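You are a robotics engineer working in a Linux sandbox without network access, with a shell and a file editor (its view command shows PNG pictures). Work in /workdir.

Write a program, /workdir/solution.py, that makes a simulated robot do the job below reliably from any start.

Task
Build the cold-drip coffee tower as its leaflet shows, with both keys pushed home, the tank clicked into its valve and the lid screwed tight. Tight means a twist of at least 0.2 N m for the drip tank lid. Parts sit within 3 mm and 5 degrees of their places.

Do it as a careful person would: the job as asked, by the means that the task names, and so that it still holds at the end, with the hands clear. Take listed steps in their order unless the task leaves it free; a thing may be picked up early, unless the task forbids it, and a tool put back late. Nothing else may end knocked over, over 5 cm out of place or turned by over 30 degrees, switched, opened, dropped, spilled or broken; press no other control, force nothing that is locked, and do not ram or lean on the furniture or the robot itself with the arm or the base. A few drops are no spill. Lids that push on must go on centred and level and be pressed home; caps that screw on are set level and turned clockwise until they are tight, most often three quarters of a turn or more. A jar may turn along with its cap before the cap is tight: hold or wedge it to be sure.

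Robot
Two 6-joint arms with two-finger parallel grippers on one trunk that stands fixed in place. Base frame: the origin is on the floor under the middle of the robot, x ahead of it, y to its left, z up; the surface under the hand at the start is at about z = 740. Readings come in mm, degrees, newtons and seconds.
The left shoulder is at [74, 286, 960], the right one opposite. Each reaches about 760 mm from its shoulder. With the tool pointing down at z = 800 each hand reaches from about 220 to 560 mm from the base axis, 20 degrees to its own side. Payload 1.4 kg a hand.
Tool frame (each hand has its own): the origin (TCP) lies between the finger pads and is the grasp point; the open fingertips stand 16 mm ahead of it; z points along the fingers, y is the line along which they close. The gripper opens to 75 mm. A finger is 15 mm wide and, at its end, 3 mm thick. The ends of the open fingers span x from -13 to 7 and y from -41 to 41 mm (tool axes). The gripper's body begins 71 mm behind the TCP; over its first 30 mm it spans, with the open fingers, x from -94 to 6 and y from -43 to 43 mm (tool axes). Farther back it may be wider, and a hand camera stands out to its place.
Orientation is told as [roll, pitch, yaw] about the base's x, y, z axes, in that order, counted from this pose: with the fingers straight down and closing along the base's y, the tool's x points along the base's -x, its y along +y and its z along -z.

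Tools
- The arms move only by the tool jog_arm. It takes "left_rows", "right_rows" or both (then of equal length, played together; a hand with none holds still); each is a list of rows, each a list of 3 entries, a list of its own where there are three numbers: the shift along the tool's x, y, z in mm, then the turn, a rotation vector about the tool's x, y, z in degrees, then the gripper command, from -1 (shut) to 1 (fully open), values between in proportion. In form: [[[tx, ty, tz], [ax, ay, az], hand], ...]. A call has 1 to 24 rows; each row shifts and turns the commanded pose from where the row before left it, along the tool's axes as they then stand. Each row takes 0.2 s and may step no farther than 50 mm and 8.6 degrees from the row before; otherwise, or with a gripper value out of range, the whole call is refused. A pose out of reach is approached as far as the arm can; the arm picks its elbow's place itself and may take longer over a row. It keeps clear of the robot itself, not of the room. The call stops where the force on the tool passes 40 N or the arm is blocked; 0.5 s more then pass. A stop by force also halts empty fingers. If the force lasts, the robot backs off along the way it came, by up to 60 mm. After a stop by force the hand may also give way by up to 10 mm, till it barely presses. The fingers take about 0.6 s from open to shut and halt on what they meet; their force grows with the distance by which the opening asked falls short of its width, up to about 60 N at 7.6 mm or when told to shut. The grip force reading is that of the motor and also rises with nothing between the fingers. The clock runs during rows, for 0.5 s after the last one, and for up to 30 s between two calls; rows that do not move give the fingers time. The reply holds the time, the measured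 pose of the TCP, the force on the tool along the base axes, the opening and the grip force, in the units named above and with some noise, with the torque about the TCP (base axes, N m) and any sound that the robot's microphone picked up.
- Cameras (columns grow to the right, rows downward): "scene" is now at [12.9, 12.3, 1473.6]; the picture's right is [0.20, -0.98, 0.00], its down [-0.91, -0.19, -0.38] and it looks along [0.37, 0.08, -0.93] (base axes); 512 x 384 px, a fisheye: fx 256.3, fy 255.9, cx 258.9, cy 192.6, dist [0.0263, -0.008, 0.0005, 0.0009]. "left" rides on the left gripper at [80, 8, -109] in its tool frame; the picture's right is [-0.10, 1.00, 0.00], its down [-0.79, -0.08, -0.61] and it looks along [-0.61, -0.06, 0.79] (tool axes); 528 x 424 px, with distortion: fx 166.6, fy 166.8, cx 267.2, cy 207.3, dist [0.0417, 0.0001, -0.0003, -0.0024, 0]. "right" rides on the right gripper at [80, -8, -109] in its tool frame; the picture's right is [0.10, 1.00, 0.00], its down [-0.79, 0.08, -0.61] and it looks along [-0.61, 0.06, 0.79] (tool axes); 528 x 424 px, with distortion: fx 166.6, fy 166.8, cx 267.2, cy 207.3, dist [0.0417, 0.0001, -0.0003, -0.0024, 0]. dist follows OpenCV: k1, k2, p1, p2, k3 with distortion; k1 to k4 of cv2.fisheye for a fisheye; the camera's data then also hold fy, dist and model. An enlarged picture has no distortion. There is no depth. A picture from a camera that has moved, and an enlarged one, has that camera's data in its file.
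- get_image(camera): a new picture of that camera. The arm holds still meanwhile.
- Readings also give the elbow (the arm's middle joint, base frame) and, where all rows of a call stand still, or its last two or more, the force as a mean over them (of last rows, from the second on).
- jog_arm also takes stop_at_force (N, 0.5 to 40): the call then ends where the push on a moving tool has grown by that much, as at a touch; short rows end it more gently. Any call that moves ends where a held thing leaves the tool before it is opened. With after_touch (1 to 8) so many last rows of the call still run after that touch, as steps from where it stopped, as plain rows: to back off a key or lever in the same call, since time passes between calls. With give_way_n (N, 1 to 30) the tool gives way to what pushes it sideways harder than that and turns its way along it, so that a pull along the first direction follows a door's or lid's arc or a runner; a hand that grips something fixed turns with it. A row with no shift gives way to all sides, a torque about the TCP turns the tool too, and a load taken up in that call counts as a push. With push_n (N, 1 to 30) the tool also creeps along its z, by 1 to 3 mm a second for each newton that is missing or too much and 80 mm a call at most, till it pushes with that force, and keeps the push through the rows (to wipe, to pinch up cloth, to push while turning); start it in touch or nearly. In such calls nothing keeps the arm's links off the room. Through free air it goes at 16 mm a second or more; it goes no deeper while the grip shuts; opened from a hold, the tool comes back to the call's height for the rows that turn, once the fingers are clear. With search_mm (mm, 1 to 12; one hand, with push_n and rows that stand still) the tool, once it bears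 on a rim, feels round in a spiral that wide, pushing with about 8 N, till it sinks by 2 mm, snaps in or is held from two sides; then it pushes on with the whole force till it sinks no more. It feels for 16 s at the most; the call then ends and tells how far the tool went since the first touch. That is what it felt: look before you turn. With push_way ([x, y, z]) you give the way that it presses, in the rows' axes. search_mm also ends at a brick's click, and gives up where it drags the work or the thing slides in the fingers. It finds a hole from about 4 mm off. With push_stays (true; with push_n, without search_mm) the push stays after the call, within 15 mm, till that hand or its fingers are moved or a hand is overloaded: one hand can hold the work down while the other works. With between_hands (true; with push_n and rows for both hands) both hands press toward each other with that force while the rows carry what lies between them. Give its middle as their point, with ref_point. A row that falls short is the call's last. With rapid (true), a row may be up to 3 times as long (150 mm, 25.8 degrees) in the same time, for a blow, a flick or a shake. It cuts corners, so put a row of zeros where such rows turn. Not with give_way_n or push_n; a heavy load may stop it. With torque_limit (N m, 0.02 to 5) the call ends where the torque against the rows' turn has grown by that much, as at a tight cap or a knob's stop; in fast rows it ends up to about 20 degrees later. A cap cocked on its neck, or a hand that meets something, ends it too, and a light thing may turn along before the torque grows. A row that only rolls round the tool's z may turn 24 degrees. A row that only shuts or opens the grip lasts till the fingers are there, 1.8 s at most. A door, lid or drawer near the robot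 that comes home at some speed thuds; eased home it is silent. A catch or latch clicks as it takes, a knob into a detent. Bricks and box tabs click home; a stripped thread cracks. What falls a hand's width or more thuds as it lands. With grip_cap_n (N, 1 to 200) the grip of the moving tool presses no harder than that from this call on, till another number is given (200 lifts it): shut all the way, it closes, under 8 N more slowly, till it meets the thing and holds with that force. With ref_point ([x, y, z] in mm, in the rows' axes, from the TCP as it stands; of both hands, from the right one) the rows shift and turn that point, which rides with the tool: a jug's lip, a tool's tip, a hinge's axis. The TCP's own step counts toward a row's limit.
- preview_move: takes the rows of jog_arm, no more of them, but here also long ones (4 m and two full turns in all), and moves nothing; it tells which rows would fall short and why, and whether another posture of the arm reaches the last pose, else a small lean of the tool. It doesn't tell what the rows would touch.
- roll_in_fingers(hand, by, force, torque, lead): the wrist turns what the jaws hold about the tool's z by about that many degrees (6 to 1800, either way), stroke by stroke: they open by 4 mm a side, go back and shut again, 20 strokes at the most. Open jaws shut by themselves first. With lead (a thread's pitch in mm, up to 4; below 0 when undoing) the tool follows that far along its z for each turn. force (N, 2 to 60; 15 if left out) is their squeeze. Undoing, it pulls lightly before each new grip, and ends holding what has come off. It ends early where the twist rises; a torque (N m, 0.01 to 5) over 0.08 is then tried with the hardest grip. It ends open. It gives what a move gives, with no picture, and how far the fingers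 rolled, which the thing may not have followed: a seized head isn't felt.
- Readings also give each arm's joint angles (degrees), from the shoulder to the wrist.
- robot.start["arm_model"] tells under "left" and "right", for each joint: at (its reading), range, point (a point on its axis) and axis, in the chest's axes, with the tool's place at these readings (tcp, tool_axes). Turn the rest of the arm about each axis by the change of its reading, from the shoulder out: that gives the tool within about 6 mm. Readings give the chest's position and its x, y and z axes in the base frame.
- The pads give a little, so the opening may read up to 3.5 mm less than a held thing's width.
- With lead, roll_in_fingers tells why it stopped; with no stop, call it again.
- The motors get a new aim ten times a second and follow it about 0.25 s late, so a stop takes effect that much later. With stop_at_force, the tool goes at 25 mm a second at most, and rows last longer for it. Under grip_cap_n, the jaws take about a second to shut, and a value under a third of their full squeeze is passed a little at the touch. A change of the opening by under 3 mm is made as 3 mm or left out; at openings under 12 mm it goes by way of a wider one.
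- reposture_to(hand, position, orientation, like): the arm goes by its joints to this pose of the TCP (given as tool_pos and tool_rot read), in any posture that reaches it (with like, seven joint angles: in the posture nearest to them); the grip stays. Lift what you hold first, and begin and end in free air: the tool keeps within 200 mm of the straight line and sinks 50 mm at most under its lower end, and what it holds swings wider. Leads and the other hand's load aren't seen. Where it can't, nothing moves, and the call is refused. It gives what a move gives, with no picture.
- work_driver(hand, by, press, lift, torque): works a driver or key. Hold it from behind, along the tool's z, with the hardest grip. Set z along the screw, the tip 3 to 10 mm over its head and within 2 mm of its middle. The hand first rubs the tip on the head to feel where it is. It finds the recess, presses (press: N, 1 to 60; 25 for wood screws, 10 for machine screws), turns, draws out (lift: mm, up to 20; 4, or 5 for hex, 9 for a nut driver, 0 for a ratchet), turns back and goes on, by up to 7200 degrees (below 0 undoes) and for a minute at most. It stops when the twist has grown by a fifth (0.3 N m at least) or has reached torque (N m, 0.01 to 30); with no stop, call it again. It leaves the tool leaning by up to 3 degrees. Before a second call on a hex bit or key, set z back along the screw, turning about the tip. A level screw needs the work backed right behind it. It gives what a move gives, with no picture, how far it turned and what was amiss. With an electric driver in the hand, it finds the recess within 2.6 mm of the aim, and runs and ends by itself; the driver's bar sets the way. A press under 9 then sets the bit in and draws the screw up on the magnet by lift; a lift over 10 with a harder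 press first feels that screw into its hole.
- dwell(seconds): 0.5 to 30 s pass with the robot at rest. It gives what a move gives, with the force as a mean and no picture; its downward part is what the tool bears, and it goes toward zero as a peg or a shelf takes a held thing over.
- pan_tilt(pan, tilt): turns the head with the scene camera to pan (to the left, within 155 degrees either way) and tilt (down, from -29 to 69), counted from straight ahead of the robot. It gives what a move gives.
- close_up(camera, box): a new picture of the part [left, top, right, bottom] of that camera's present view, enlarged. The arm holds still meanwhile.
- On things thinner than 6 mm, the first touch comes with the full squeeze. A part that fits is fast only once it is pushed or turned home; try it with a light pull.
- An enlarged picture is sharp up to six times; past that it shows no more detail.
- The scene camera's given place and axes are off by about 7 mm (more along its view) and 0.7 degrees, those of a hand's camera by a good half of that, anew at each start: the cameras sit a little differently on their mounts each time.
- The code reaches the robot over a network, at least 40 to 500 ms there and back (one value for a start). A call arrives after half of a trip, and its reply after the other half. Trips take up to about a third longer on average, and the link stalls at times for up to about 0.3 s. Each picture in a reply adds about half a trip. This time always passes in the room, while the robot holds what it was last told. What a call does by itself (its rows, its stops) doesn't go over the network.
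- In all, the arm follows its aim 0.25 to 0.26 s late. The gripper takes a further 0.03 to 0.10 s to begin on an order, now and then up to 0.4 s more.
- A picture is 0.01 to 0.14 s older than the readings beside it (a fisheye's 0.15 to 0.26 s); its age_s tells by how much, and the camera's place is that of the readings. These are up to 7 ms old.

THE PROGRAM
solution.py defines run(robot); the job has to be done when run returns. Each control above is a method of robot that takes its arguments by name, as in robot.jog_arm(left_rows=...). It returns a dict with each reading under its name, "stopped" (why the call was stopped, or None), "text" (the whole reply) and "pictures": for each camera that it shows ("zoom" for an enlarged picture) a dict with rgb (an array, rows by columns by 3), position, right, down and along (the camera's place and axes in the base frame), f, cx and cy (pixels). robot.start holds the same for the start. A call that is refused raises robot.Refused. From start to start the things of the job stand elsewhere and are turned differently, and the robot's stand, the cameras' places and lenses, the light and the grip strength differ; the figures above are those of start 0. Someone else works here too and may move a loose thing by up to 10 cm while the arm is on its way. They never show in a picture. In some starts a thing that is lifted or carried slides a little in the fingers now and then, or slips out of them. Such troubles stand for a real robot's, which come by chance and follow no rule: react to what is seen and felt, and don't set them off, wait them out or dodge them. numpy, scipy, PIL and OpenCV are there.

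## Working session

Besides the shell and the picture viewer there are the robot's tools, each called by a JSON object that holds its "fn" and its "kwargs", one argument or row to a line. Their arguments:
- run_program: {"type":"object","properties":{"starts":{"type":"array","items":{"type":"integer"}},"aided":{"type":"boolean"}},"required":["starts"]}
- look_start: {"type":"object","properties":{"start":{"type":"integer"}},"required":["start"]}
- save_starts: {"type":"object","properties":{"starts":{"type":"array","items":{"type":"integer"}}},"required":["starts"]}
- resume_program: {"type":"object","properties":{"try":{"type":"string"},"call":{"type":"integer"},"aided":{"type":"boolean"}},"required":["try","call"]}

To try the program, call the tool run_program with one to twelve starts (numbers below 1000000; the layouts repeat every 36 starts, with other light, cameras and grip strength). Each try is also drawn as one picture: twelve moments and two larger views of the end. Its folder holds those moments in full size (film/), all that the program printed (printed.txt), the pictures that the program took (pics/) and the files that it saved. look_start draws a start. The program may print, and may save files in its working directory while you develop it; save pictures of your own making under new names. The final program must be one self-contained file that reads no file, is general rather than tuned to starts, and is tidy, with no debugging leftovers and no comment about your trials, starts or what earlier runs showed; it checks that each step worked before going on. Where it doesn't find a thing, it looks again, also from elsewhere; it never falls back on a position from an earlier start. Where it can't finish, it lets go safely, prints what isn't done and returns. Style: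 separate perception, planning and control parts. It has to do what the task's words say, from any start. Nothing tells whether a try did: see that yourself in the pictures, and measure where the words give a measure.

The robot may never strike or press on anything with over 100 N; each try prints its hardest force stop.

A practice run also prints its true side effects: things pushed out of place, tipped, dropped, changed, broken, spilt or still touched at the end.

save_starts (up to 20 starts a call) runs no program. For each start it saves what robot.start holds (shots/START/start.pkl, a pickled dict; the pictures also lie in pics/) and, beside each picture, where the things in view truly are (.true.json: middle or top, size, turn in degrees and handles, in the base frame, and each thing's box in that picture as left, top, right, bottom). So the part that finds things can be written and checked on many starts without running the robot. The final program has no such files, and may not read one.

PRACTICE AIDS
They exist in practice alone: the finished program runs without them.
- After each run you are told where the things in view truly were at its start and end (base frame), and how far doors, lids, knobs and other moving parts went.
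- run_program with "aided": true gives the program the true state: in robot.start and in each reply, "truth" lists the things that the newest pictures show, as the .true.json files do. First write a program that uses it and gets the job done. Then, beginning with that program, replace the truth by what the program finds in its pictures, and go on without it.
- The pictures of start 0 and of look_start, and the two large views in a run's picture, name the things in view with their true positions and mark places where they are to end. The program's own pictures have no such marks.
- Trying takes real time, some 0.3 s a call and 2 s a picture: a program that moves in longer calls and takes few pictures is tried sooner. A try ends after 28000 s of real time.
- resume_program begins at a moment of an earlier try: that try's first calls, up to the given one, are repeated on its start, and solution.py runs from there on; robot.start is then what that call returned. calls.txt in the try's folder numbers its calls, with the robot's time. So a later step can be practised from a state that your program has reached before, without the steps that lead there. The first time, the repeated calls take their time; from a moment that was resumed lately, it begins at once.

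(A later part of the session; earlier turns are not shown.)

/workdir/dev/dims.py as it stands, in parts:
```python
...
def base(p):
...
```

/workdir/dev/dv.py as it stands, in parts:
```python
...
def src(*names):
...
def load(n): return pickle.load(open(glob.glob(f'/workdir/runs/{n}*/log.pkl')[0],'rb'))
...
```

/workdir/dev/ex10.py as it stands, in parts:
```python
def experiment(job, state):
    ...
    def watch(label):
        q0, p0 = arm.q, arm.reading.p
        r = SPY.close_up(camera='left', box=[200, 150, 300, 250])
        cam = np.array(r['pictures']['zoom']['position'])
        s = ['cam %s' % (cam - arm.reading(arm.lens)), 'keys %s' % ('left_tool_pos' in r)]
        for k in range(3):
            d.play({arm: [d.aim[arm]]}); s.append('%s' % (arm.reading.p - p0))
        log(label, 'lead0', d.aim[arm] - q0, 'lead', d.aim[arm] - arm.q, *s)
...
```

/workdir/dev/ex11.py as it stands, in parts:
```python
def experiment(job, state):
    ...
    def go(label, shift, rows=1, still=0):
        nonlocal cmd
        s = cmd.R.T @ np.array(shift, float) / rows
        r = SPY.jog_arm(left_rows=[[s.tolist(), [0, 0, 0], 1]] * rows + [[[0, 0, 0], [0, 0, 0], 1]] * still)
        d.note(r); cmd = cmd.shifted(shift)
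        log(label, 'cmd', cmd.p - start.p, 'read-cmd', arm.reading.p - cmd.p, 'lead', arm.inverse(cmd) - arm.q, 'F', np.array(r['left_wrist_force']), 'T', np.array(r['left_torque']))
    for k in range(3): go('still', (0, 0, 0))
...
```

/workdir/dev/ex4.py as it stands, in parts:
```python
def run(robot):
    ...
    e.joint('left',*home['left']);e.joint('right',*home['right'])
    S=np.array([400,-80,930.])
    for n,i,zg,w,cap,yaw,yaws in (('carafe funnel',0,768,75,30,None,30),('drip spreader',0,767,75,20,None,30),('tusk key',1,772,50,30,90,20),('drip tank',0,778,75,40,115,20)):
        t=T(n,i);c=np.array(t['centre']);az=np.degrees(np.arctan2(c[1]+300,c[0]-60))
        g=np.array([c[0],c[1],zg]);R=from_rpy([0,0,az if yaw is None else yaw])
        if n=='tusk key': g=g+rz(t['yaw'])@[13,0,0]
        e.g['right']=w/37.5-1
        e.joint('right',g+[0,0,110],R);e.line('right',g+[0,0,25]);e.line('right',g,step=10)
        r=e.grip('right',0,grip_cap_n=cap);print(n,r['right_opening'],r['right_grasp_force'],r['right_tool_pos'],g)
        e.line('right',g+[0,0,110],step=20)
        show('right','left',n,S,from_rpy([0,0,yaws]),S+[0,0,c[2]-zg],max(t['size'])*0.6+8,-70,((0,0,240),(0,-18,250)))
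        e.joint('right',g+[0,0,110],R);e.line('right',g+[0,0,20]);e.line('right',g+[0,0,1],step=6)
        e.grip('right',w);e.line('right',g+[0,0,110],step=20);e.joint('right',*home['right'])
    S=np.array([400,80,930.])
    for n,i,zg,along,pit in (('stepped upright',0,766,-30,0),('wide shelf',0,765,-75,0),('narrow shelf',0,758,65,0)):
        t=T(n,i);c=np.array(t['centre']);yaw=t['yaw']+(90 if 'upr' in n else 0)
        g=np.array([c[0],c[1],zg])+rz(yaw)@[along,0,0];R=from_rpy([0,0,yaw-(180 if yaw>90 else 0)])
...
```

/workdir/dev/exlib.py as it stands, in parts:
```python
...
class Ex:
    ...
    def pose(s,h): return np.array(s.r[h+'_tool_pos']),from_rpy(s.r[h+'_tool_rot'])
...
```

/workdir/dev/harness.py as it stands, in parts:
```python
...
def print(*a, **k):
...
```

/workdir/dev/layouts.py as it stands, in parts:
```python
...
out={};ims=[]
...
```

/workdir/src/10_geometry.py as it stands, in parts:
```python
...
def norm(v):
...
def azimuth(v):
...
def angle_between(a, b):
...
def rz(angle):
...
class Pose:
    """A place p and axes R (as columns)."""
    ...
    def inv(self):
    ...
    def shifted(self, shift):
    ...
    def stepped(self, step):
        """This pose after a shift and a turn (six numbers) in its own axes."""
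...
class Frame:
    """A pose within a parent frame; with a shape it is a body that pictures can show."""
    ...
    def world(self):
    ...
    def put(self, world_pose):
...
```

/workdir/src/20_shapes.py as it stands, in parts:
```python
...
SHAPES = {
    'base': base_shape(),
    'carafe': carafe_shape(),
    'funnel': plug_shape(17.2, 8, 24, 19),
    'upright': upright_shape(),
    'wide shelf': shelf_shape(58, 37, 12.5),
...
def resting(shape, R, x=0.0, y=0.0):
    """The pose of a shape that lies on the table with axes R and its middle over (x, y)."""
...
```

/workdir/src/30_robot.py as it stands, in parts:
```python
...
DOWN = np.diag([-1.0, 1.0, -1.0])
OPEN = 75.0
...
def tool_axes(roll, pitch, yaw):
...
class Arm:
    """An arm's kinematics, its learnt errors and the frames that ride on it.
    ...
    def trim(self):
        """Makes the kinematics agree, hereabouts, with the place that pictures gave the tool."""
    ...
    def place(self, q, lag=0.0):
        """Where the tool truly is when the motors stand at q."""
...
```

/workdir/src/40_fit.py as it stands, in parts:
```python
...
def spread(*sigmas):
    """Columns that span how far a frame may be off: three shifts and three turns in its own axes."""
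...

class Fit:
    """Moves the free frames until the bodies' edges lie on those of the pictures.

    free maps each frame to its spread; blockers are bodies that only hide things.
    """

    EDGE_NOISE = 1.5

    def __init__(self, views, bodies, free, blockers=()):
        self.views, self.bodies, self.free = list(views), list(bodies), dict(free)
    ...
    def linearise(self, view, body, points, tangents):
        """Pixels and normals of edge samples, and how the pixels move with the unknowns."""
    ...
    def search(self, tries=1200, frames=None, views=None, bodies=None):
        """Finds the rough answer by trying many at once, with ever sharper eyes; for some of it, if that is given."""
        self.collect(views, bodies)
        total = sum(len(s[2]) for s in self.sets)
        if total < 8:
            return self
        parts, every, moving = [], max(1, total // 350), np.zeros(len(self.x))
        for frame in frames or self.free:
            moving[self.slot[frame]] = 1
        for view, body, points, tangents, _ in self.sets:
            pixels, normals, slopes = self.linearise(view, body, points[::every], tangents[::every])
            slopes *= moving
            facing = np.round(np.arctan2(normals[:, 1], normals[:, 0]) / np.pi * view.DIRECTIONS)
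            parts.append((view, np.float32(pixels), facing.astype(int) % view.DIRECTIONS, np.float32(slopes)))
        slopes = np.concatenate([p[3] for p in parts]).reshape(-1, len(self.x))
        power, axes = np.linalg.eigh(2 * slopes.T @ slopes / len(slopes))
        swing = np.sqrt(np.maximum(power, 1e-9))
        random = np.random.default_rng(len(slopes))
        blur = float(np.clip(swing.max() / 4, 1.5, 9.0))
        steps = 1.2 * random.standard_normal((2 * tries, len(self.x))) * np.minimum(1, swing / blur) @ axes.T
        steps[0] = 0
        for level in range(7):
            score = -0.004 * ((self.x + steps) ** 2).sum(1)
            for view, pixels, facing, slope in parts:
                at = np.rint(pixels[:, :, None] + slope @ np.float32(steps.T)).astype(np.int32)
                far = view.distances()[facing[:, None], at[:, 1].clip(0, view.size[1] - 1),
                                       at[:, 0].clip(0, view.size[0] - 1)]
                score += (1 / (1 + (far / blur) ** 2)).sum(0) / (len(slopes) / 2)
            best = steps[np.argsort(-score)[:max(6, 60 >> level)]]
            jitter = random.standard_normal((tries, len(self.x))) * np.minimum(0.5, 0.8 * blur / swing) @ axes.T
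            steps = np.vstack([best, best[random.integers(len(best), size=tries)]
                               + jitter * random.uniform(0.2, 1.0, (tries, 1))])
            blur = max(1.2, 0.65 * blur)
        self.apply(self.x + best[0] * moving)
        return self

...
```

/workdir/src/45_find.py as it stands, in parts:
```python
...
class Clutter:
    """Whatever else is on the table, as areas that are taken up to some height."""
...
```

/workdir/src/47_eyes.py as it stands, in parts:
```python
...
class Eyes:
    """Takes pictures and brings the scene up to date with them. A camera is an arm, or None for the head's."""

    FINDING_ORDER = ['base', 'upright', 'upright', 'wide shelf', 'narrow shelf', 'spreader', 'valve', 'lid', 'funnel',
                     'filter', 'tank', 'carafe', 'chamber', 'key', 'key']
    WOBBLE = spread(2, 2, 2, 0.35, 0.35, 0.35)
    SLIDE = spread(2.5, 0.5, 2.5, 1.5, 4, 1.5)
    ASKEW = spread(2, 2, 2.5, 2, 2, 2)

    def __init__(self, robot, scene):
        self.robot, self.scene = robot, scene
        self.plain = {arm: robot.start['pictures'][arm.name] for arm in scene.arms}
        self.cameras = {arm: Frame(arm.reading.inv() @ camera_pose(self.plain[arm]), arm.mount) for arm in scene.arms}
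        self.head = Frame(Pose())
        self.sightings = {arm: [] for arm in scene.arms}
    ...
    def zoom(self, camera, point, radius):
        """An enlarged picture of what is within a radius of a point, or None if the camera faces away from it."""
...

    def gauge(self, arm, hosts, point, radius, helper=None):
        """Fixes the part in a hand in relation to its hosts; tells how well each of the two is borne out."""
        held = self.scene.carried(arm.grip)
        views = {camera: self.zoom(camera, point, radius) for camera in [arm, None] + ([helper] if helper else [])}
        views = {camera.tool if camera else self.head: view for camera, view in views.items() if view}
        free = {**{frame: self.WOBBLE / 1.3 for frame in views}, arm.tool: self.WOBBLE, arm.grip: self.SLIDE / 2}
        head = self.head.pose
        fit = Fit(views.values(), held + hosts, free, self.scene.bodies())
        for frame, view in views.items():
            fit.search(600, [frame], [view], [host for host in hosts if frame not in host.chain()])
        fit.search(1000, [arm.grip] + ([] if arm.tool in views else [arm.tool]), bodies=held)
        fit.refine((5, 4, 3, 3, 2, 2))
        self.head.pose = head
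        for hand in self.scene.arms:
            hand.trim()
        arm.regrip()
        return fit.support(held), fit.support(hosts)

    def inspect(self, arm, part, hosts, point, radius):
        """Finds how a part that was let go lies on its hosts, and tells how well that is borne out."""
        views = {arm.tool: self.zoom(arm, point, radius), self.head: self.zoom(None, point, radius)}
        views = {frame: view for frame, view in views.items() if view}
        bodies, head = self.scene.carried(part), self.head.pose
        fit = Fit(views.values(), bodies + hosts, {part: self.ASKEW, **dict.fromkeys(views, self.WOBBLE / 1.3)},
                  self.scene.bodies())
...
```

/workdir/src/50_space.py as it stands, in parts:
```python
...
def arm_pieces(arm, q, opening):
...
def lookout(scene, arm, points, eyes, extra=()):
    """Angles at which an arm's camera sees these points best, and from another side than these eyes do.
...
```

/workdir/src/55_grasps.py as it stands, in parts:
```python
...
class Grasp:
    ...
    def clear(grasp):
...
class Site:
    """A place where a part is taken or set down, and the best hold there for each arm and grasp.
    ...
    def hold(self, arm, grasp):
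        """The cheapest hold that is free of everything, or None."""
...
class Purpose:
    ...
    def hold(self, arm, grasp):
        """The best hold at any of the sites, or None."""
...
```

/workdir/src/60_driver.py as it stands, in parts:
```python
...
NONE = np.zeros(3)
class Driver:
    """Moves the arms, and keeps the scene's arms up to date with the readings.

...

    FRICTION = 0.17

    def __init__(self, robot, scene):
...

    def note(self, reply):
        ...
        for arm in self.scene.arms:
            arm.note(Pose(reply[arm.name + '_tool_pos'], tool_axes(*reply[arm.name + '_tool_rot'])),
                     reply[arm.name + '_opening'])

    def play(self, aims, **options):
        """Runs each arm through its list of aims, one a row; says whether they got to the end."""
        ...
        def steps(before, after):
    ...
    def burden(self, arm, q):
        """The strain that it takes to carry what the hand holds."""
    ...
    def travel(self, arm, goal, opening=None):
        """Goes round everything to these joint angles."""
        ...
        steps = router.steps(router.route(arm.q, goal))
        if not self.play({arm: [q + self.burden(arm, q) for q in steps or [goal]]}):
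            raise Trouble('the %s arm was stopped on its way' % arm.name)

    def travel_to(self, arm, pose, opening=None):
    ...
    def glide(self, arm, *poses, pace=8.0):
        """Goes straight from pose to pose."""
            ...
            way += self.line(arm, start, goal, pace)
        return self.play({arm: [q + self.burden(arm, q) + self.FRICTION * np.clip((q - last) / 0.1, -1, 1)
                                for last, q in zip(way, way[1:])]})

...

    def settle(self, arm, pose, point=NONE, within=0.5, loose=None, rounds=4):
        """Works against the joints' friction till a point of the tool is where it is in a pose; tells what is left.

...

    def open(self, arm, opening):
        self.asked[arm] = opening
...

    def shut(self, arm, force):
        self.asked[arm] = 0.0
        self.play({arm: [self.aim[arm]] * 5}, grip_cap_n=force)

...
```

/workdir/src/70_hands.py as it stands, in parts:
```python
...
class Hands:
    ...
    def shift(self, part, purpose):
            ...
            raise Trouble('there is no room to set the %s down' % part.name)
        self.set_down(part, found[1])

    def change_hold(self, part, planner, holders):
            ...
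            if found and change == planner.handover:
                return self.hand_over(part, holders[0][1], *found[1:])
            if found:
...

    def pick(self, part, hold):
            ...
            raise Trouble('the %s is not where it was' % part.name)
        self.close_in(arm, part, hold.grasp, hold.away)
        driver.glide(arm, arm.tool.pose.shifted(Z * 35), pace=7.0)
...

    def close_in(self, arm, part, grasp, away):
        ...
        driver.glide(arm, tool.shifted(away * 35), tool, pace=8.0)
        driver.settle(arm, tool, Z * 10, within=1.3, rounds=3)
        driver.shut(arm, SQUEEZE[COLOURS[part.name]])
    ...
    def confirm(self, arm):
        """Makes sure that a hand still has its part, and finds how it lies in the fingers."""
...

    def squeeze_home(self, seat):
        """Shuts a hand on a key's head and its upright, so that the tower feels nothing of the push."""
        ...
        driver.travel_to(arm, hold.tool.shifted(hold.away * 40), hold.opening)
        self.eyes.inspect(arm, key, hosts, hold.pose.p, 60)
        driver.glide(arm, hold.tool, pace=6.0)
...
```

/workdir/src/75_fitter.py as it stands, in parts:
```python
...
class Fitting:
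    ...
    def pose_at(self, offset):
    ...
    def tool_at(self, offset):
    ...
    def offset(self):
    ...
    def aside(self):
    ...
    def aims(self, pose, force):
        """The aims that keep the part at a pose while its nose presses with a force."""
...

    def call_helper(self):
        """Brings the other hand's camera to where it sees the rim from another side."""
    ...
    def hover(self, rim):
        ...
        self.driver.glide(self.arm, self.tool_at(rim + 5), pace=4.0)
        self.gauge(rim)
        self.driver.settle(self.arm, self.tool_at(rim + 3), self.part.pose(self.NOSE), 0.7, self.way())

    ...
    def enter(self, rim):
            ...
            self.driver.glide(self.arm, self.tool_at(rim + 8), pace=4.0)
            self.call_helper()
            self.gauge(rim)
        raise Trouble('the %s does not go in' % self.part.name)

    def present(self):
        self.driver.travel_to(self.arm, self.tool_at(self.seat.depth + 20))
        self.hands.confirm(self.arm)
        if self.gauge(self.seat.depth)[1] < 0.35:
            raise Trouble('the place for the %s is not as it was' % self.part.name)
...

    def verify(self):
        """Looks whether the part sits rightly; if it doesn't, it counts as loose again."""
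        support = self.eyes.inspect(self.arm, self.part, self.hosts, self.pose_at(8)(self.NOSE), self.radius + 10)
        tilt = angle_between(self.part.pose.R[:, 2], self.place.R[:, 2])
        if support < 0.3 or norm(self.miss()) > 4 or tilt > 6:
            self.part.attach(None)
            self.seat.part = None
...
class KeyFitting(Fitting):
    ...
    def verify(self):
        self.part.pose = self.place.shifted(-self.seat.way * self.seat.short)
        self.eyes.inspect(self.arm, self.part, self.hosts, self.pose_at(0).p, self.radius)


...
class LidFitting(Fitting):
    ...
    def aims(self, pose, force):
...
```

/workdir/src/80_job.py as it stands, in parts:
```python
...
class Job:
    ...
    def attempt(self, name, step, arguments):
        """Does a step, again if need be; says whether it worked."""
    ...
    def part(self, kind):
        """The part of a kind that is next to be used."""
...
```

{"fn": "run_program", "kwargs": {
  "starts": [0],
  "aided": true
}}

```text
start 0: the program ran to its end; ended at 60 s after 58 calls; force stops 0; side effects: none; picture: runs/022_start0/film.png
truly, at the start (base frame, mm): coffee tower base middle [423.0, 50.0, 752.0], turned -102.0 degrees; stepped upright middle [498.0, 222.0, 754.0], turned -84.0 degrees; tusk key middle [268.0, 73.0, 751.0], turned -132.0 degrees; stepped upright middle [489.0, 309.0, 754.0], turned -84.0 degrees; tusk key middle [299.0, -306.0, 751.0], turned -90.0 degrees; wide shelf middle [465.0, 399.0, 753.0], turned 6.0 degrees; narrow shelf middle [585.0, 41.0, 745.0], turned 103.0 degrees; coffee carafe middle [452.0, -119.0, 776.0], turned -176.0 degrees; carafe funnel middle [262.0, -143.0, 749.0], turned -26.0 degrees; grounds chamber middle [421.0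, -281.0, 780.0], turned 135.0 degrees; mesh filter middle [589.0, -154.0, 777.0], turned -10.0 degrees; drip spreader middle [280.0, -29.0, 748.0], turned 138.0 degrees; drip valve middle [548.0, -466.0, 762.0], turned 79.0 degrees; drip tank middle [357.0, -170.0, 769.0], turned 179.0 degrees; drip tank lid middle [414.0, -379.0, 747.0], turned -89.0 degrees; draining block middle [540.0, -305.0, 749.0], turned -90.0 degrees
truly, at the end (base frame, mm): coffee tower base middle [423.0, 50.0, 752.0], turned -102.0 degrees; stepped upright middle [498.0, 222.0, 754.0], turned -84.0 degrees; tusk key middle [268.0, 73.0, 751.0], turned -132.0 degrees; stepped upright middle [489.0, 309.0, 754.0], turned -84.0 degrees; tusk key middle [299.0, -306.0, 751.0], turned -90.0 degrees; wide shelf middle [465.0, 399.0, 753.0], turned 6.0 degrees; narrow shelf middle [585.0, 41.0, 745.0], turned 103.0 degrees; coffee carafe middle [452.0, -119.0, 776.0], turned -176.0 degrees; carafe funnel middle [262.0, -143.0, 749.0], turned -26.0 degrees; grounds chamber middle [421.0, -281.0, 780.0], turned 135.0 degrees; mesh filter middle [589.0, -154.0, 777.0], turned -10.0 degrees; drip spreader middle [280.0, -29.0, 748.0], turned 138.0 degrees; drip valve middle [548.0, -466.0, 762.0], turned 79.0 degrees; drip tank middle [357.0, -170.0, 769.0], turned 179.0 degrees; drip tank lid middle [414.0, -379.0, 747.0], turned -89.0 degrees; batten rest middle [472.0, 313.0, 744.0], turned -84.0 degrees
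```

```bash
cd /workdir; cut -c1-200 runs/022_start0/log.txt
```

```text
[1] travel left [ 29.86  16.63 104.47  33.82  89.16   0.26] None -> None (1.8s) 
[2] still cmd [ 4.17 -0.58  1.53] read-cmd [-1.37 -0.92  0.07] lead [-0.25 -0.14  0.3  -0.53 -0.15 -0.2 ] F [ 1.  -0.9  0.5] T [0.   0.   0.03]
[3] still cmd [ 4.17 -0.58  1.53] read-cmd [-1.37 -0.92 -0.03] lead [-0.25 -0.15  0.28 -0.51 -0.15 -0.2 ] F [ 0.9 -0.1 -0.9] T [0.   0.05 0.  ]
[4] still cmd [ 4.17 -0.58  1.53] read-cmd [-1.37 -0.92 -0.03] lead [-0.25 -0.15  0.28 -0.51 -0.15 -0.2 ] F [ 0.7 -1.   0. ] T [ 0.    0.01 -0.01]
[5] tiny cmd [ 4.19 -0.58  1.53] read-cmd [-1.39 -0.82 -0.03] lead [-0.24 -0.13  0.27 -0.51 -0.14 -0.19] F [ 0.  -1.4  0.8] T [0.02 0.03 0.02]
[6] tiny cmd [ 4.17 -0.58  1.53] read-cmd [-1.37 -0.82 -0.03] lead [-0.24 -0.14  0.27 -0.51 -0.14 -0.19] F [ 2.1 -0.9  0.2] T [-0.02  0.04  0.01]
[7] tiny cmd [ 4.19 -0.58  1.53] read-cmd [-1.39 -0.82 -0.03] lead [-0.24 -0.13  0.27 -0.51 -0.14 -0.19] F [ 0.9 -1.9  0.4] T [0.03 0.   0.06]
[8] tiny cmd [ 4.17 -0.58  1.53] read-cmd [-1.47 -0.82 -0.03] lead [-0.25 -0.12  0.25 -0.5  -0.15 -0.2 ] F [ 0.5 -1.3 -0.4] T [0.03 0.02 0.03]
[9] tiny cmd [ 4.19 -0.58  1.53] read-cmd [-1.49 -0.72 -0.03] lead [-0.23 -0.11  0.23 -0.5  -0.14 -0.19] F [ 1.1 -0.8 -0.3] T [ 0.01  0.03 -0.01]
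[10] tiny cmd [ 4.17 -0.58  1.53] read-cmd [-1.47 -0.72 -0.03] lead [-0.23 -0.11  0.23 -0.5  -0.14 -0.19] F [ 0.5 -1.   0. ] T [0.   0.01 0.02]
[11] tiny cmd [ 4.19 -0.58  1.53] read-cmd [-1.49 -0.72 -0.03] lead [-0.23 -0.11  0.23 -0.5  -0.14 -0.19] F [ 0.  -0.9  0.1] T [-0.02  0.05 -0.01]
[12] tiny cmd [ 4.17 -0.58  1.53] read-cmd [-1.47 -0.72 -0.03] lead [-0.23 -0.11  0.23 -0.5  -0.14 -0.19] F [ 0.9 -0.3  0.1] T [-0.03  0.    0.02]
[13] up.4 cmd [ 4.17 -0.58  1.93] read-cmd [-1.47 -0.62 -0.43] lead [-0.22 -0.13  0.16 -0.41 -0.13 -0.17] F [ 0.6 -0.6  0.2] T [ 0.01 -0.02  0.04]
[14] up.4 cmd [ 4.17 -0.58  2.33] read-cmd [-1.47 -0.62 -0.83] lead [-0.22 -0.15  0.1  -0.32 -0.13 -0.17] F [ 1.  -1.2  0. ] T [-0.01  0.04  0.02]
[15] up.4 cmd [ 4.17 -0.58  2.73] read-cmd [-1.47 -0.62 -1.23] lead [-0.22 -0.18  0.04 -0.24 -0.13 -0.17] F [0.3 0.2 0. ] T [ 0.02  0.02 -0.01]
[16] up.4 cmd [ 4.17 -0.58  3.13] read-cmd [-1.27 -0.42 -1.43] lead [-0.18 -0.2   0.02 -0.2  -0.12 -0.13] F [0.8 0.1 0.4] T [-0.03 -0.02  0.02]
[17] up.4 cmd [ 4.17 -0.58  3.53] read-cmd [-1.17 -0.22 -1.83] lead [-0.14 -0.23 -0.04 -0.11 -0.1  -0.1 ] F [ 0.7 -0.9  0.5] T [0.   0.01 0.02]
[18] up.4 cmd [ 4.17 -0.58  3.93] read-cmd [-1.17 -0.02 -1.93] lead [-0.12 -0.21 -0.08 -0.08 -0.09 -0.08] F [-0.1 -0.8 -1.2] T [-0.04  0.    0.01]
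[19] up.4 cmd [ 4.17 -0.58  4.33] read-cmd [-1.17 -0.02 -2.63] lead [-0.17 -0.33 -0.06 -0.08 -0.25 -0.22] F [-1.1  0.3 -0.5] T [0.02 0.   0.03]
[20] up.4 cmd [ 4.17 -0.58  4.73] read-cmd [-0.57 -0.12 -2.43] lead [-0.13 -0.36 -0.01 -0.01 -0.2  -0.09] F [-2.1 -0.4 -0.5] T [ 0.01 -0.02  0.01]
[21] up.4 cmd [ 4.17 -0.58  5.13] read-cmd [-0.57 -0.12 -2.83] lead [-0.13 -0.39 -0.07  0.08 -0.2  -0.09] F [-0.8  0.6 -1. ] T [-0.03 -0.04  0.01]
[22] up.4 cmd [ 4.17 -0.58  5.53] read-cmd [-0.67 -0.12 -2.93] lead [-0.14 -0.37 -0.11  0.1  -0.2  -0.1 ] F [-0.3  0.5 -1.4] T [-0.02 -0.03  0.06]
[23] up.4 cmd [ 4.17 -0.58  5.93] read-cmd [-0.77 -0.42 -2.03] lead [-0.18 -0.33  0.05 -0.1  -0.22 -0.14] F [-1.   0.5 -2.1] T [-0.02 -0.06  0.05]
[24] up.4 cmd [ 4.17 -0.58  6.33] read-cmd [-0.77 -0.32 -2.73] lead [-0.17 -0.36 -0.08  0.06 -0.21 -0.13] F [-0.2 -0.5 -0.5] T [-0.03 -0.03 -0.01]
[25] up.4 cmd [ 4.17 -0.58  6.73] read-cmd [-0.67 -0.32 -2.43] lead [-0.16 -0.44  0.12 -0.16 -0.21 -0.12] F [ 0.   0.1 -0.8] T [-0.01 -0.03 -0.03]
[26] up.4 cmd [ 4.17 -0.58  7.13] read-cmd [-0.67 -0.32 -2.83] lead [-0.16 -0.46  0.06 -0.07 -0.21 -0.12] F [ 0.7 -0.4 -0.8] T [-0.02 -0.05  0.01]
[27] dn.4 cmd [ 4.17 -0.58  6.73] read-cmd [-0.57 -0.22 -2.43] lead [-0.14 -0.45  0.13 -0.16 -0.2  -0.1 ] F [-0.1  0.2 -0.4] T [-0.01 -0.01  0.01]
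[28] dn.4 cmd [ 4.17 -0.58  6.33] read-cmd [-0.57 -0.32 -1.93] lead [-0.15 -0.35  0.1  -0.13 -0.21 -0.11] F [-0.8 -0.8 -1.1] T [ 0.   -0.01 -0.02]
[29] dn.4 cmd [ 4.17 -0.58  5.93] read-cmd [-0.57 -0.32 -1.63] lead [-0.15 -0.33  0.14 -0.19 -0.21 -0.11] F [0.4 0.6 0.2] T [0.01 0.   0.02]
[30] dn.4 cmd [ 4.17 -0.58  5.53] read-cmd [-0.57 -0.22 -1.13] lead [-0.14 -0.29  0.21 -0.3  -0.2  -0.1 ] F [ 1.1 -0.7 -0.2] T [ 0.   -0.01  0.05]
[31] dn.4 cmd [ 4.17 -0.58  5.13] read-cmd [-0.47 -0.32 -0.83] lead [-0.15 -0.3   0.29 -0.37 -0.2  -0.11] F [ 0.  -0.4  0. ] T [0.05 0.06 0.04]
[32] dn.4 cmd [ 4.17 -0.58  4.73] read-cmd [-0.47 -0.32 -0.43] lead [-0.15 -0.27  0.35 -0.46 -0.2  -0.11] F [ 0.3 -0.3  0.1] T [0.02 0.02 0.06]
[33] dn.4 cmd [ 4.17 -0.58  4.33] read-cmd [-0.37 -0.32 -0.03] lead [-0.14 -0.27  0.44 -0.55 -0.2  -0.1 ] F [ 1.  -0.6  0.1] T [ 0.    0.01 -0.02]
[34] dn.4 cmd [ 4.17 -0.58  3.93] read-cmd [-0.37 -0.32  0.47] lead [-0.14 -0.24  0.52 -0.66 -0.2  -0.1 ] F [-0.7 -0.8 -0.4] T [ 0.01 -0.02 -0.01]
[35] dn.4 cmd [ 4.17 -0.58  3.53] read-cmd [-0.27 -0.42  0.37] lead [-0.14 -0.19  0.41 -0.5  -0.2  -0.1 ] F [ 0.1 -0.3 -0.9] T [ 0.01  0.01 -0.02]
[36] dn.4 cmd [ 4.17 -0.58  3.13] read-cmd [ 0.33 -0.72  0.67] lead [-0.14 -0.15  0.38 -0.31 -0.2  -0.1 ] F [-0.1 -0.2  0.8] T [0.04 0.05 0.01]
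[37] dn.4 cmd [ 4.17 -0.58  2.73] read-cmd [ 0.33 -0.72  1.17] lead [-0.14 -0.12  0.46 -0.41 -0.2  -0.1 ] F [1.1 0.8 0.1] T [0.03 0.01 0.01]
[38] dn.4 cmd [ 4.17 -0.58  2.33] read-cmd [ 0.23 -0.52  0.77] lead [-0.13 -0.11  0.34 -0.31 -0.24 -0.18] F [0.4 0.  0.2] T [0.01 0.03 0.01]
[39] dn.4 cmd [ 4.17 -0.58  1.93] read-cmd [ 0.13 -0.52  1.17] lead [-0.14 -0.14  0.51 -0.55 -0.24 -0.19] F [ 1.3 -0.1  0.3] T [0.   0.   0.03]
[40] dn.4 cmd [ 4.17 -0.58  1.53] read-cmd [ 0.23 -0.92  1.27] lead [-0.17 -0.12  0.48 -0.44 -0.22 -0.13] F [ 0.3 -0.4  0.6] T [ 0.04 -0.02  0.  ]
[41] y.4x3 cmd [ 4.17 -0.18  1.53] read-cmd [ 0.33 -0.82  0.77] lead [-0.15 -0.16  0.41 -0.33 -0.21 -0.11] F [ 1.1 -0.7  0.3] T [0.02 0.01 0.03]
[42] y.4x3 cmd [4.17 0.22 1.53] read-cmd [ 0.33 -1.22  0.77] lead [-0.21 -0.2   0.46 -0.34 -0.23 -0.16] F [ 0.3 -0.2  1. ] T [ 0.02  0.03 -0.02]
[43] y.4x3 cmd [4.17 0.62 1.53] read-cmd [-0.67 -1.12 -0.23] lead [-0.27 -0.23  0.32 -0.36 -0.26 -0.22] F [ 0.4 -0.5  0.4] T [ 0.01 -0.03  0.01]
[44] y.4x3 cmd [4.17 1.02 1.53] read-cmd [-1.07 -0.42 -1.53] lead [-0.21 -0.25  0.06 -0.19 -0.23 -0.16] F [-0.3 -1.2 -0.1] T [-0.01 -0.01  0.01]
[45] y.4x3 cmd [4.17 1.42 1.53] read-cmd [-1.07 -0.82 -1.53] lead [-0.26 -0.29  0.11 -0.2  -0.25 -0.21] F [ 0.4 -0.5  0.1] T [-0.01  0.01  0.04]
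[46] y.4x3 cmd [4.17 1.82 1.53] read-cmd [-0.87 -0.72 -1.63] lead [-0.23 -0.32  0.13 -0.18 -0.24 -0.18] F [ 1.5 -0.9  0. ] T [-0.01 -0.01  0.  ]
[47] y.4x3 cmd [4.17 2.22 1.53] read-cmd [-0.87 -0.92 -1.83] lead [-0.26 -0.35  0.12 -0.15 -0.25 -0.21] F [ 0.2 -0.9 -1. ] T [-0.01  0.01  0.03]
[48] y.4x3 cmd [4.17 2.62 1.53] read-cmd [-1.17 -0.52 -1.93] lead [-0.23 -0.34  0.11 -0.24 -0.24 -0.18] F [-2.   0.  -0.2] T [ 0.02 -0.01  0.02]
[49] y.4x3 cmd [4.17 3.02 1.53] read-cmd [-0.97 -0.42 -1.83] lead [-0.25 -0.36  0.16 -0.27 -0.35 -0.2 ] F [-0.2 -1.   0.4] T [0.01 0.   0.01]
[50] y.4x3 cmd [4.17 3.42 1.53] read-cmd [-1.47 -0.32 -2.43] lead [-0.28 -0.3  -0.07 -0.11 -0.4  -0.32] F [ 1.1 -1.4  0.1] T [0.   0.04 0.01]
[51] y.4x3 cmd [4.17 3.82 1.53] read-cmd [-1.27 -0.82 -2.43] lead [-0.33 -0.39  0.05 -0.14 -0.43 -0.36] F [ 0.9 -0.1 -0.1] T [ 0.   -0.01  0.02]
[52] y.4x3 cmd [4.17 4.22 1.53] read-cmd [-1.47 -0.32 -2.63] lead [-0.28 -0.31 -0.1  -0.06 -0.41 -0.32] F [ 1.1 -0.3  0.1] T [0.03 0.02 0.05]
[53] x3 cmd [7.17 4.22 1.53] read-cmd [-3.27  0.48 -2.83] lead [-0.31  0.08 -0.66  0.11 -0.42 -0.34] F [-1.1  0.8 -0.2] T [0.02 0.   0.02]
[54] x3 cmd [4.17 4.22 1.53] read-cmd [-1.07  0.58 -3.13] lead [-0.16 -0.33 -0.2   0.05 -0.42 -0.12] F [ 0.4 -0.8 -0.3] T [-0.01  0.    0.05]
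[55] x3 cmd [7.17 4.22 1.53] read-cmd [-1.77  0.78 -1.93] lead [-0.19  0.06 -0.46  0.13 -0.43 -0.14] F [-1.6  0.3 -0.2] T [ 0.03 -0.01  0.05]
[56] x3 cmd [4.17 4.22 1.53] read-cmd [-1.17  0.58 -2.13] lead [-0.08 -0.09 -0.32  0.13 -0.18 -0.04] F [ 4.4 -1.9  0.7] T [0.07 0.01 0.07]
[57] x3 cmd [7.17 4.22 1.53] read-cmd [-2.97  0.88 -2.23] lead [-0.17  0.34 -0.93  0.42 -0.22 -0.13] F [-3.5  0.2 -0.3] T [-0.02 -0.01 -0.02]
[58] x3 cmd [4.17 4.22 1.53] read-cmd [-1.17  0.98 -2.73] lead [-0.02 -0.09 -0.47  0.27 -0.16  0.01] F [ 2.3 -1.8 -0.7] T [0.04 0.03 0.03]
```

```bash
cd /workdir; python - <<'E'
import re
def sub(path, old, new, count=1):
    s=open(path).read(); assert s.count(old)>=1, (path, old); open(path,'w').write(s.replace(old,new,count))

# driver
sub('src/60_driver.py', '''        if not self.play({arm: [q + self.burden(arm, q) for q in steps or [goal]]}):''',
 '''        if not self.play({arm: [q + self.burden(arm, q) for q in steps + [goal] * 2]}):''')
sub('src/60_driver.py', '''        return self.play({arm: [q + self.burden(arm, q) + self.FRICTION * np.clip((q - last) / 0.1, -1, 1)
                                for last, q in zip(way, way[1:])]})''',
'''        aims = [q + self.burden(arm, q) + self.FRICTION * np.clip((q - last) / 0.1, -1, 1) for last, q in zip(way, way[1:])]
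        return self.play({arm: aims + aims[-1:] * 2})''')
s=open('src/60_driver.py').read()
a=s.index('    def settle('); b=s.index('    def open(')
s=s[:a]+'''    def settle(self, arm, pose, point=NONE, within=0.5, loose=None, rounds=7):
        """Works against the joints' friction till a point of the tool is where it is in a pose; tells what is left.

        Along the direction loose, three times as much is let pass. The wrist sticks and jumps, so it is left alone
        if it can be.
        """
        goal, pulling = self.angles(arm, pose), arm.lag * (1, 1, 1, 0, 0, 0)
        for turn in range(rounds + 1):
            miss = pose(point) - arm.tool.pose(point)
            left = norm(miss if loose is None else miss - loose * (loose @ miss) * 2 / 3)
            wrist = np.where(np.abs(goal - arm.q) > 0.7, 0.6 * (goal - arm.q), 0.0) * (0, 0, 0, turn < 2, turn < 2, turn < 2)
            if turn == rounds or left < within and not wrist.any():
                return left
            slopes = np.array([arm.place(arm.q + d)(point) - arm.place(arm.q)(point) for d in 0.1 * np.eye(6)]).T / 0.1
            change = np.r_[np.linalg.lstsq(slopes[:, :3], self.GAIN * miss - slopes @ wrist, rcond=0.05)[0], 0, 0, 0]
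            reversal = np.where(np.abs(change) > 0.04, np.sign(change) - pulling, 0.0)
            pulling += reversal
            self.play({arm: [self.aim[arm] + np.clip(change + wrist, -1.5, 1.5) + self.SLACK * reversal] * self.ROWS})

'''+s[b:]
s=s.replace("    FRICTION = 0.17\n","    FRICTION, GAIN, SLACK, ROWS = 0.17, 0.7, 0.1, 1\n")
open('src/60_driver.py','w').write(s)

# search with leverage weights
s=open('src/40_fit.py').read()
a=s.index("        parts, every, moving ="); b=s.index("        power, axes = ")
s=s[:a]+'''        parts, across, every, moving = [], [], max(1, total // 350), np.zeros(len(self.x))
        for frame in frames or self.free:
            moving[self.slot[frame]] = 1
        for view, body, points, tangents, _ in self.sets:
            pixels, normals, slopes = self.linearise(view, body, points[::every], tangents[::every])
            slopes *= moving
            facing = np.round(np.arctan2(normals[:, 1], normals[:, 0]) / np.pi * view.DIRECTIONS)
            parts.append((view, np.float32(pixels), facing.astype(int) % view.DIRECTIONS, np.float32(slopes)))
            across.append((normals[:, :, None] * slopes).sum(1))
        weights = np.split(rarity(np.vstack(across)), np.cumsum([len(rows) for rows in across])[:-1])
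        slopes = np.concatenate([p[3] for p in parts]).reshape(-1, len(self.x))
'''+s[b:]
s=s.replace('''            for view, pixels, facing, slope in parts:
''','''            for (view, pixels, facing, slope), weight in zip(parts, weights):
''').replace("score += (1 / (1 + (far / blur) ** 2)).sum(0) / (len(slopes) / 2)","score += weight @ (1 / (1 + (far / blur) ** 2))")
s=s.replace('''class Fit:
''','''def rarity(slopes):
    """Weights for edge samples, by which those count more that tell what few others do."""
    leverage = (slopes @ np.linalg.inv(slopes.T @ slopes + 4 * np.eye(slopes.shape[1])) * slopes).sum(1)
    weights = (leverage + 1e-6) ** RARE
    return weights / weights.sum()


RARE = 0.75


class Fit:
''',1)
open('src/40_fit.py','w').write(s)
sub('src/47_eyes.py','SLIDE = spread(2.5, 0.5, 2.5, 1.5, 4, 1.5)','SLIDE = spread(4, 0.5, 4, 1.5, 6, 1.5)')
sub('src/47_eyes.py','arm.grip: self.SLIDE / 2}','arm.grip: self.SLIDE / 2}')
sub('src/47_eyes.py','''    def inspect(self, arm, part, hosts, point, radius):
        """Finds how a part that was let go lies on its hosts, and tells how well that is borne out."""
        views = {arm.tool: self.zoom(arm, point, radius), self.head: self.zoom(None, point, radius)}
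        views = {frame: view for frame, view in views.items() if view}
''','''    def views_of(self, point, radius, arms):
        """Pictures of a place from these arms and from the head, by the frames that bear the cameras."""
        views = {arm.tool if arm else self.head: self.zoom(arm, point, radius) for arm in [*arms, None]}
        return {frame: view for frame, view in views.items() if view}

    def inspect(self, arms, part, hosts, point, radius):
        """Finds how a part that was let go lies on its hosts, and tells how well that is borne out."""
        views = self.views_of(point, radius, arms)
''')
sub('src/47_eyes.py','''        self.head.pose = head
        arm.trim()
        return fit.support(bodies)''','''        self.head.pose = head
        for arm in arms:
            arm.trim()
        return fit.support(bodies)''')
sub('src/47_eyes.py','''        views = {camera: self.zoom(camera, point, radius) for camera in [arm, None] + ([helper] if helper else [])}
        views = {camera.tool if camera else self.head: view for camera, view in views.items() if view}
''','''        views = self.views_of(point, radius, [arm] + ([helper] if helper else []))
''')
sub('src/70_hands.py','self.eyes.inspect(arm, key','self.eyes.inspect([arm], key')
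sub('src/70_hands.py','within=1.3, rounds=3)','within=1.3, rounds=5)')

# fitter
sub('src/75_fitter.py','''            self.call_helper()
            self.gauge(rim)
        raise''','''            self.gauge(rim)
        raise''')
sub('src/75_fitter.py','''        self.driver.travel_to(self.arm, self.tool_at(self.seat.depth + 20))
        self.hands.confirm(self.arm)
''','''        if norm(self.aside()) < 8 and -5 < self.offset() < self.seat.depth + 20:
            self.driver.glide(self.arm, self.tool_at(self.seat.depth + 20), pace=4.0)
        else:
            self.driver.travel_to(self.arm, self.tool_at(self.seat.depth + 20))
        self.hands.confirm(self.arm)
        self.call_helper()
''')
sub('src/75_fitter.py','''        support = self.eyes.inspect(self.arm, self.part, self.hosts, self.pose_at(8)(self.NOSE), self.radius + 10)
        tilt = angle_between(self.part.pose.R[:, 2], self.place.R[:, 2])
        if support < 0.3 or norm(self.miss()) > 4 or tilt > 6:
''','''        support = self.inspect()
        if support < 0.45 or not self.sits():
            self.part.pose = self.place
            self.watch_with(self.arm, [])
            support = self.inspect()
        if support < 0.3 or not self.sits():
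''')
sub('src/75_fitter.py','''    def verify(self):
        """Looks''','''    def inspect(self):
        arms = [self.arm] + ([self.helper] if self.helper else [])
        return self.eyes.inspect(arms, self.part, self.hosts, self.pose_at(8)(self.NOSE), self.radius + 10)

    def sits(self):
        return norm(self.miss()) < 4 and angle_between(self.part.pose.R[:, 2], self.place.R[:, 2]) < 6

    def verify(self):
        """Looks''')
s=open('src/75_fitter.py').read()
a=s.index("    def call_helper("); b=s.index("    def gauge(")
s=s[:a]+'''    def watch_with(self, arm, extra):
        """Brings an arm's camera to where it sees the seat from another side than the other does, if it can."""
        other = self.scene.other(arm)
        rim = self.pose_at(self.seat.rims[-1] + 3)(self.NOSE)
        points = rim + self.part.shape.half[:2].max() * np.array([X, -X, Y, -Y]) * 0.5
        angles = lookout(self.scene, arm, points, [other.tool.pose(other.lens)], extra)
        if angles is not None:
            self.driver.travel(arm, angles, OPEN)
        return angles is not None

    def call_helper(self):
        other = self.scene.other(self.arm)
        way = [self.tool_at(self.seat.depth * share) for share in (0, 0.5)]
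        way.append(way[0].shifted(self.hold.away * Site.STANDOFF))
        extra = [piece for q in map(self.arm.solve, way) if q is not None for piece in arm_pieces(self.arm, q, OPEN)]
        if other.held is None and self.watch_with(other, extra):
            self.helper = other

'''+s[b:]
s=s.replace('''        self.eyes.inspect(self.arm, self.part, self.hosts, self.pose_at(0).p, self.radius)
''','''        self.inspect()
''').replace('''        self.eyes.inspect(self.arm, self.part, self.hosts, self.pose_at(0).p, self.radius)''','''        self.inspect()''')
open('src/75_fitter.py','w').write(s)
E
cat dev/tplan.py; cat dev/mk.sh; cat dev/layouts.py
```

```text
import sys;sys.path.insert(0,'/workdir/dev')
from dv import *
t0=time.time();exec(src('00','10','20','30','35','40','45','50','55'));print('load %.1f'%(time.time()-t0),{k:len(v) for k,v in GRASPS.items()})
np.set_printoptions(precision=0,suppress=True,linewidth=200)
D=pickle.load(open('/tmp/layouts.pkl','rb'))
def scene_of(st):
    parts,layers,off=D[st];s=Scene();s.parts=[Frame(Pose(p,R),shape=SHAPES[k],name=k) for k,p,R in parts];s.base=s.parts[0]
    c=Clutter.__new__(Clutter);c.layers=[(h,d.astype(np.float32)) for h,d in layers];c.off_table=off.astype(np.float32);s.clutter=c
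    for a in s.arms: a.note(Pose([170,560*a.side,980],tool_axes(0,0,60*a.side)),75)
    return s
def tilt(h): return '%s t%.0f w%.0f@%s c%.1f'%(h.arm.name[0],angle_between(h.tool.R[:,2],-Z),h.grasp.width,h.grasp.pose.p,h.cost)
if __name__=='__main__':
  for st in ([int(a) for a in sys.argv[1:]] or D):
    s=scene_of(st);print('== start',st,s.base.pose.p,round(azimuth(s.base.pose.R[:,0])))
    for step in tower_seats():
        for _ in step:
            t=time.time();part=s.loose(step[0].kind)[-1];log=[]
            grasps=GRASPS[part.name]
            if part.name=='tank': grasps=[g for g in grasps if abs(g.pose.R[2,2])<0.3]
            pur=Purpose([seat_site(s,part,x) for x in step if x.part is None],s.arms,grasps);end=None;P=Planner(s,part,pur)
            try:
              for n in range(3):
                h=P.pick();log.append('pick '+tilt(h));arm,g=h.arm,h.grasp
                end=pur.hold(arm,g) if g in grasps else None
                if end: break
                for ch in P.changes:
                    r=ch([(0,arm,g)])
                    if r: break
                if not r: ch=P.stopover;r=ch([(0,arm,g)],False)
                if not r: log.append('STUCK');break
                if ch==P.handover: log.append('hand %s'%arm.place(r[1]).p);end=pur.hold(s.other(arm),r[2]);break
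                log.append('put %s'%r[1].pose.p[:2]);part.pose=r[1].pose
            except Trouble as e: log.append('TROUBLE '+str(e)+str(part.pose.p))
            seat=end.seat if end else [x for x in step if x.part is None][0]
            print('  %-12s %4.1fs'%(part.name,time.time()-t),' | '.join(log),'->',tilt(end) if end else 'FAIL',flush=True)
            seat.part=part;part.parent=s.base;part.pose=seat.pose
#!/bin/bash
# usage: mk.sh SECONDS file...   (development build with a watchdog)
t=$1; shift
{ echo "import faulthandler,sys; faulthandler.dump_traceback_later($t, exit=True, file=open('watchdog.txt','w'))"; cat "$@"; } > /workdir/solution.py
python3 -m py_compile /workdir/solution.py && echo built
# caches the found layouts of the surveyed starts for offline planner tests
import sys;sys.path.insert(0,'/workdir/dev')
from dv import *
from truth import *
exec(src('00','10','20','30','35','40','45'))
ORDER=['base','upright','upright','wide shelf','narrow shelf','spreader','valve','lid','funnel','filter','tank','carafe','chamber','key','key']
out={};ims=[]
for st,L,T in surveys():
    m=TableMap([View(l['pic'],Frame(Pose(*campose(l['pic'])))) for l in L]);taken=np.zeros_like(m.covered);bl=[];parts=[]
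    for k in ORDER:
        w,p=m.find(k,RESTS[k][:1],taken,bl)
        b=Frame(p,shape=SHAPES[k],name=k);taken|=m.silhouette(b);bl.append(b)
        c=p(SHAPES[k].middle);yaw=azimuth((p.R@RESTS[k][0].T)[:,0]);r=resting(SHAPES[k],rz(yaw)@RESTS[k][0]).shifted(Z*(8 if k in('upright','wide shelf') else 0))
        h=r(SHAPES[k].middle)[2];c=m.eye+(c-m.eye)*(h-m.eye[2])/(c[2]-m.eye[2]);r=r.shifted([c[0],c[1],0])
        parts.append((k,r.p,r.R))
    c=Clutter(m,bl);im=m.rgb.copy()
    for (h,d),col in zip(c.layers,((0,255,0),(255,255,0),(255,128,0),(255,0,0))): im[d==0]=im[d==0]//2+np.array(col)//2
    ims.append(cv2.resize(im,None,fx=.3,fy=.3,interpolation=cv2.INTER_AREA))
    out[st]=(parts,[(h,d.astype(np.float16)) for h,d in c.layers],c.off_table.astype(np.float16))
pickle.dump(out,open('/tmp/layouts.pkl','wb'));sheet(ims,3)
```

```bash
cd /workdir; cat > dev/mock.py <<'E'
# whole job on a perfect, contact-free robot: finds crashes and planning failures
import sys;sys.path.insert(0,'/workdir/dev')
from dv import *
import traceback
exec(src())
np.set_printoptions(precision=0,suppress=True,linewidth=200)
D=pickle.load(open('/tmp/layouts.pkl','rb'))
def log(*a): pass
class Mock:
    class Refused(Exception): pass
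    def __init__(s):
        s.start=pickle.load(open('/workdir/shots/0/start.pkl','rb'));s.width=50;s.rows=0;s.calls=0;s.click=False
        s.pose={n:Pose(s.start[n+'_tool_pos'],tool_axes(*s.start[n+'_tool_rot'])) for n in('left','right')};s.op={'left':75,'right':75}
    def reply(s):
        r=dict(text='click' if s.click else '',stopped=None)
        for n,p in s.pose.items():
            e=Rotation.from_matrix(p.R@DOWN.T).as_euler('xyz',degrees=True)
            r.update({n+'_tool_pos':p.p,n+'_tool_rot':e,n+'_opening':s.op[n],n+'_wrist_force':[0,0,0],n+'_torque':[0,0,0],n+'_grasp_force':20})
        return r
    def jog_arm(s,**k):
        s.calls+=1
        for n in s.pose:
            rows=k.get(n+'_rows',[]);assert len(rows)<=24
            for sh,tu,g in rows:
                assert norm(sh)<=50 and norm(tu)<=8.6 and -1<=g<=1,(sh,tu,g)
                s.pose[n]=s.pose[n].stepped(np.r_[sh,tu]);s.rows+=1
                w=(g+1)*37.5
                s.op[n]=w if w>0 else min(s.op[n],s.width) if 'grip_cap_n' in k else s.op[n]
        return s.reply()
    def roll_in_fingers(s,hand,**k): s.op[hand]+=8;r=s.reply();r['text']='tight';return r
def wrap_(cls,n,before):
    f=getattr(cls,n)
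    def g(s,*a,**k): before(s,*a,**k);return f(s,*a,**k)
    setattr(cls,n,g)
NOTES=[]
def tilt(h): return '%s t%.0f w%.0f c%.1f'%(h.arm.name[0],angle_between(h.tool.R[:,2],-Z),h.grasp.width,h.cost)
wrap_(Hands,'close_in',lambda s,arm,part,grasp,away:setattr(M,'width',grasp.width-1.2))
wrap_(Hands,'squeeze_home',lambda s,seat:setattr(M,'width',25))
wrap_(Hands,'pick',lambda s,p,h:NOTES.append('pick %s %s'%(p.name,tilt(h))))
wrap_(Hands,'set_down',lambda s,p,h:NOTES.append('put %s'%h.pose.p[:2]))
wrap_(Hands,'hand_over',lambda s,*a:NOTES.append('handover'))
wrap_(Fitting,'run',lambda s:NOTES.append('fit '+tilt(s.hold)))
wrap_(Fitting,'release',lambda s:NOTES.append('' if s.helper else 'NOHELPER'))
wrap_(TankFitting,'go_home',lambda s:setattr(M,'click',True))
Arm.strain=lambda s,*a,**k:np.zeros(6)
for n,v in dict(all_in_place=True,review=None,sight=True,check_grip=1.0,gauge=(1.0,1.0),inspect=1.0,check_base=True,lay_down=None).items(): setattr(Eyes,n,lambda s,*a,v=v,**k:v)
Eyes.lay_down=lambda s,part,rest,h:part.put(resting(part.shape,rz(azimuth((part.world().R@rest.T)[:,0]))@rest,*part.world()(part.shape.middle)[:2]))
Driver.FRICTION=Driver.SLACK=0
if os.path.exists('/workdir/dev/mockx.py'): exec(open('/workdir/dev/mockx.py').read())
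if __name__=='__main__':
  for st in ([int(a) for a in sys.argv[1:]] or D):
    M=Mock();job=Job(M);s=job.scene
    parts,layers,off=D[st];s.parts=[Frame(Pose(p,R),shape=SHAPES[k],name=k) for k,p,R in parts];s.base=s.parts[0]
    c=Clutter.__new__(Clutter);c.layers=[(h,d.astype(np.float32)) for h,d in layers];c.off_table=off.astype(np.float32);s.clutter=c
    print('== start',st,s.base.pose.p,round(azimuth(s.base.pose.R[:,0])));t0=time.time()
    try:
        for name,step,args in job.steps()[2:]:
            t=time.time();NOTES.clear();ok=job.attempt(name,step,args)
            if NOTES or not ok: print('  %-24s %4.1fs'%(name[:24],time.time()-t),' | '.join(n for n in NOTES if n),'' if ok else 'FAIL',flush=True)
            if not ok: break
        else: print('  OK rows',M.rows,'calls',M.calls,'cpu %.0f'%(time.time()-t0))
    except Exception: traceback.print_exc(file=sys.stdout)
E
export OMP_NUM_THREADS=1; timeout 560 python dev/mock.py 0 2>&1 | tail -50
```

```text
== start 0 [405.  48. 740.] 78
  seating the carafe        1.1s pick carafe r t30 w58 c0.0 | fit r t30 w58 c0.0 | NOHELPER 
  seating the funnel        4.9s pick funnel l t15 w48 c0.4 | fit l t15 w48 c2.0 
  seating the upright       1.0s pick upright l t15 w56 c2.6 | fit l t75 w56 c1.2 | NOHELPER 
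  seating the upright       4.2s pick upright l t0 w36 c1.7 | handover | fit r t60 w12 c1.0 
  seating the wide shelf    3.4s pick wide shelf l t30 w58 c1.9 | handover | fit r t75 w58 c1.6 
  seating the chamber       4.3s pick chamber l t70 w52 c0.2 | fit l t70 w52 c2.2 
  seating the filter        2.9s pick filter r t70 w8 c0.1 | fit r t70 w8 c2.0 
  seating the spreader      4.1s pick spreader l t15 w56 c0.7 | fit l t15 w56 c3.3 | NOHELPER 
  seating the narrow shelf  3.4s pick narrow shelf l t42 w44 c2.4 | handover | fit r t60 w44 c0.3 
  seating the key           4.6s pick key r t0 w14 c0.0 | put [290. 180.] | pick key r t52 w16 c1.1 | fit r t52 w16 c2.2 
seating the key: there is no free way for the right arm
seating the key: there is no free way for the right arm
seating the key: there is no free way for the right arm
seating the key: there is no free way for the right arm
  seating the key          10.4s pick key r t0 w14 c0.8 | put [290. 150.] | pick key l t30 w14 c1.0 FAIL
```

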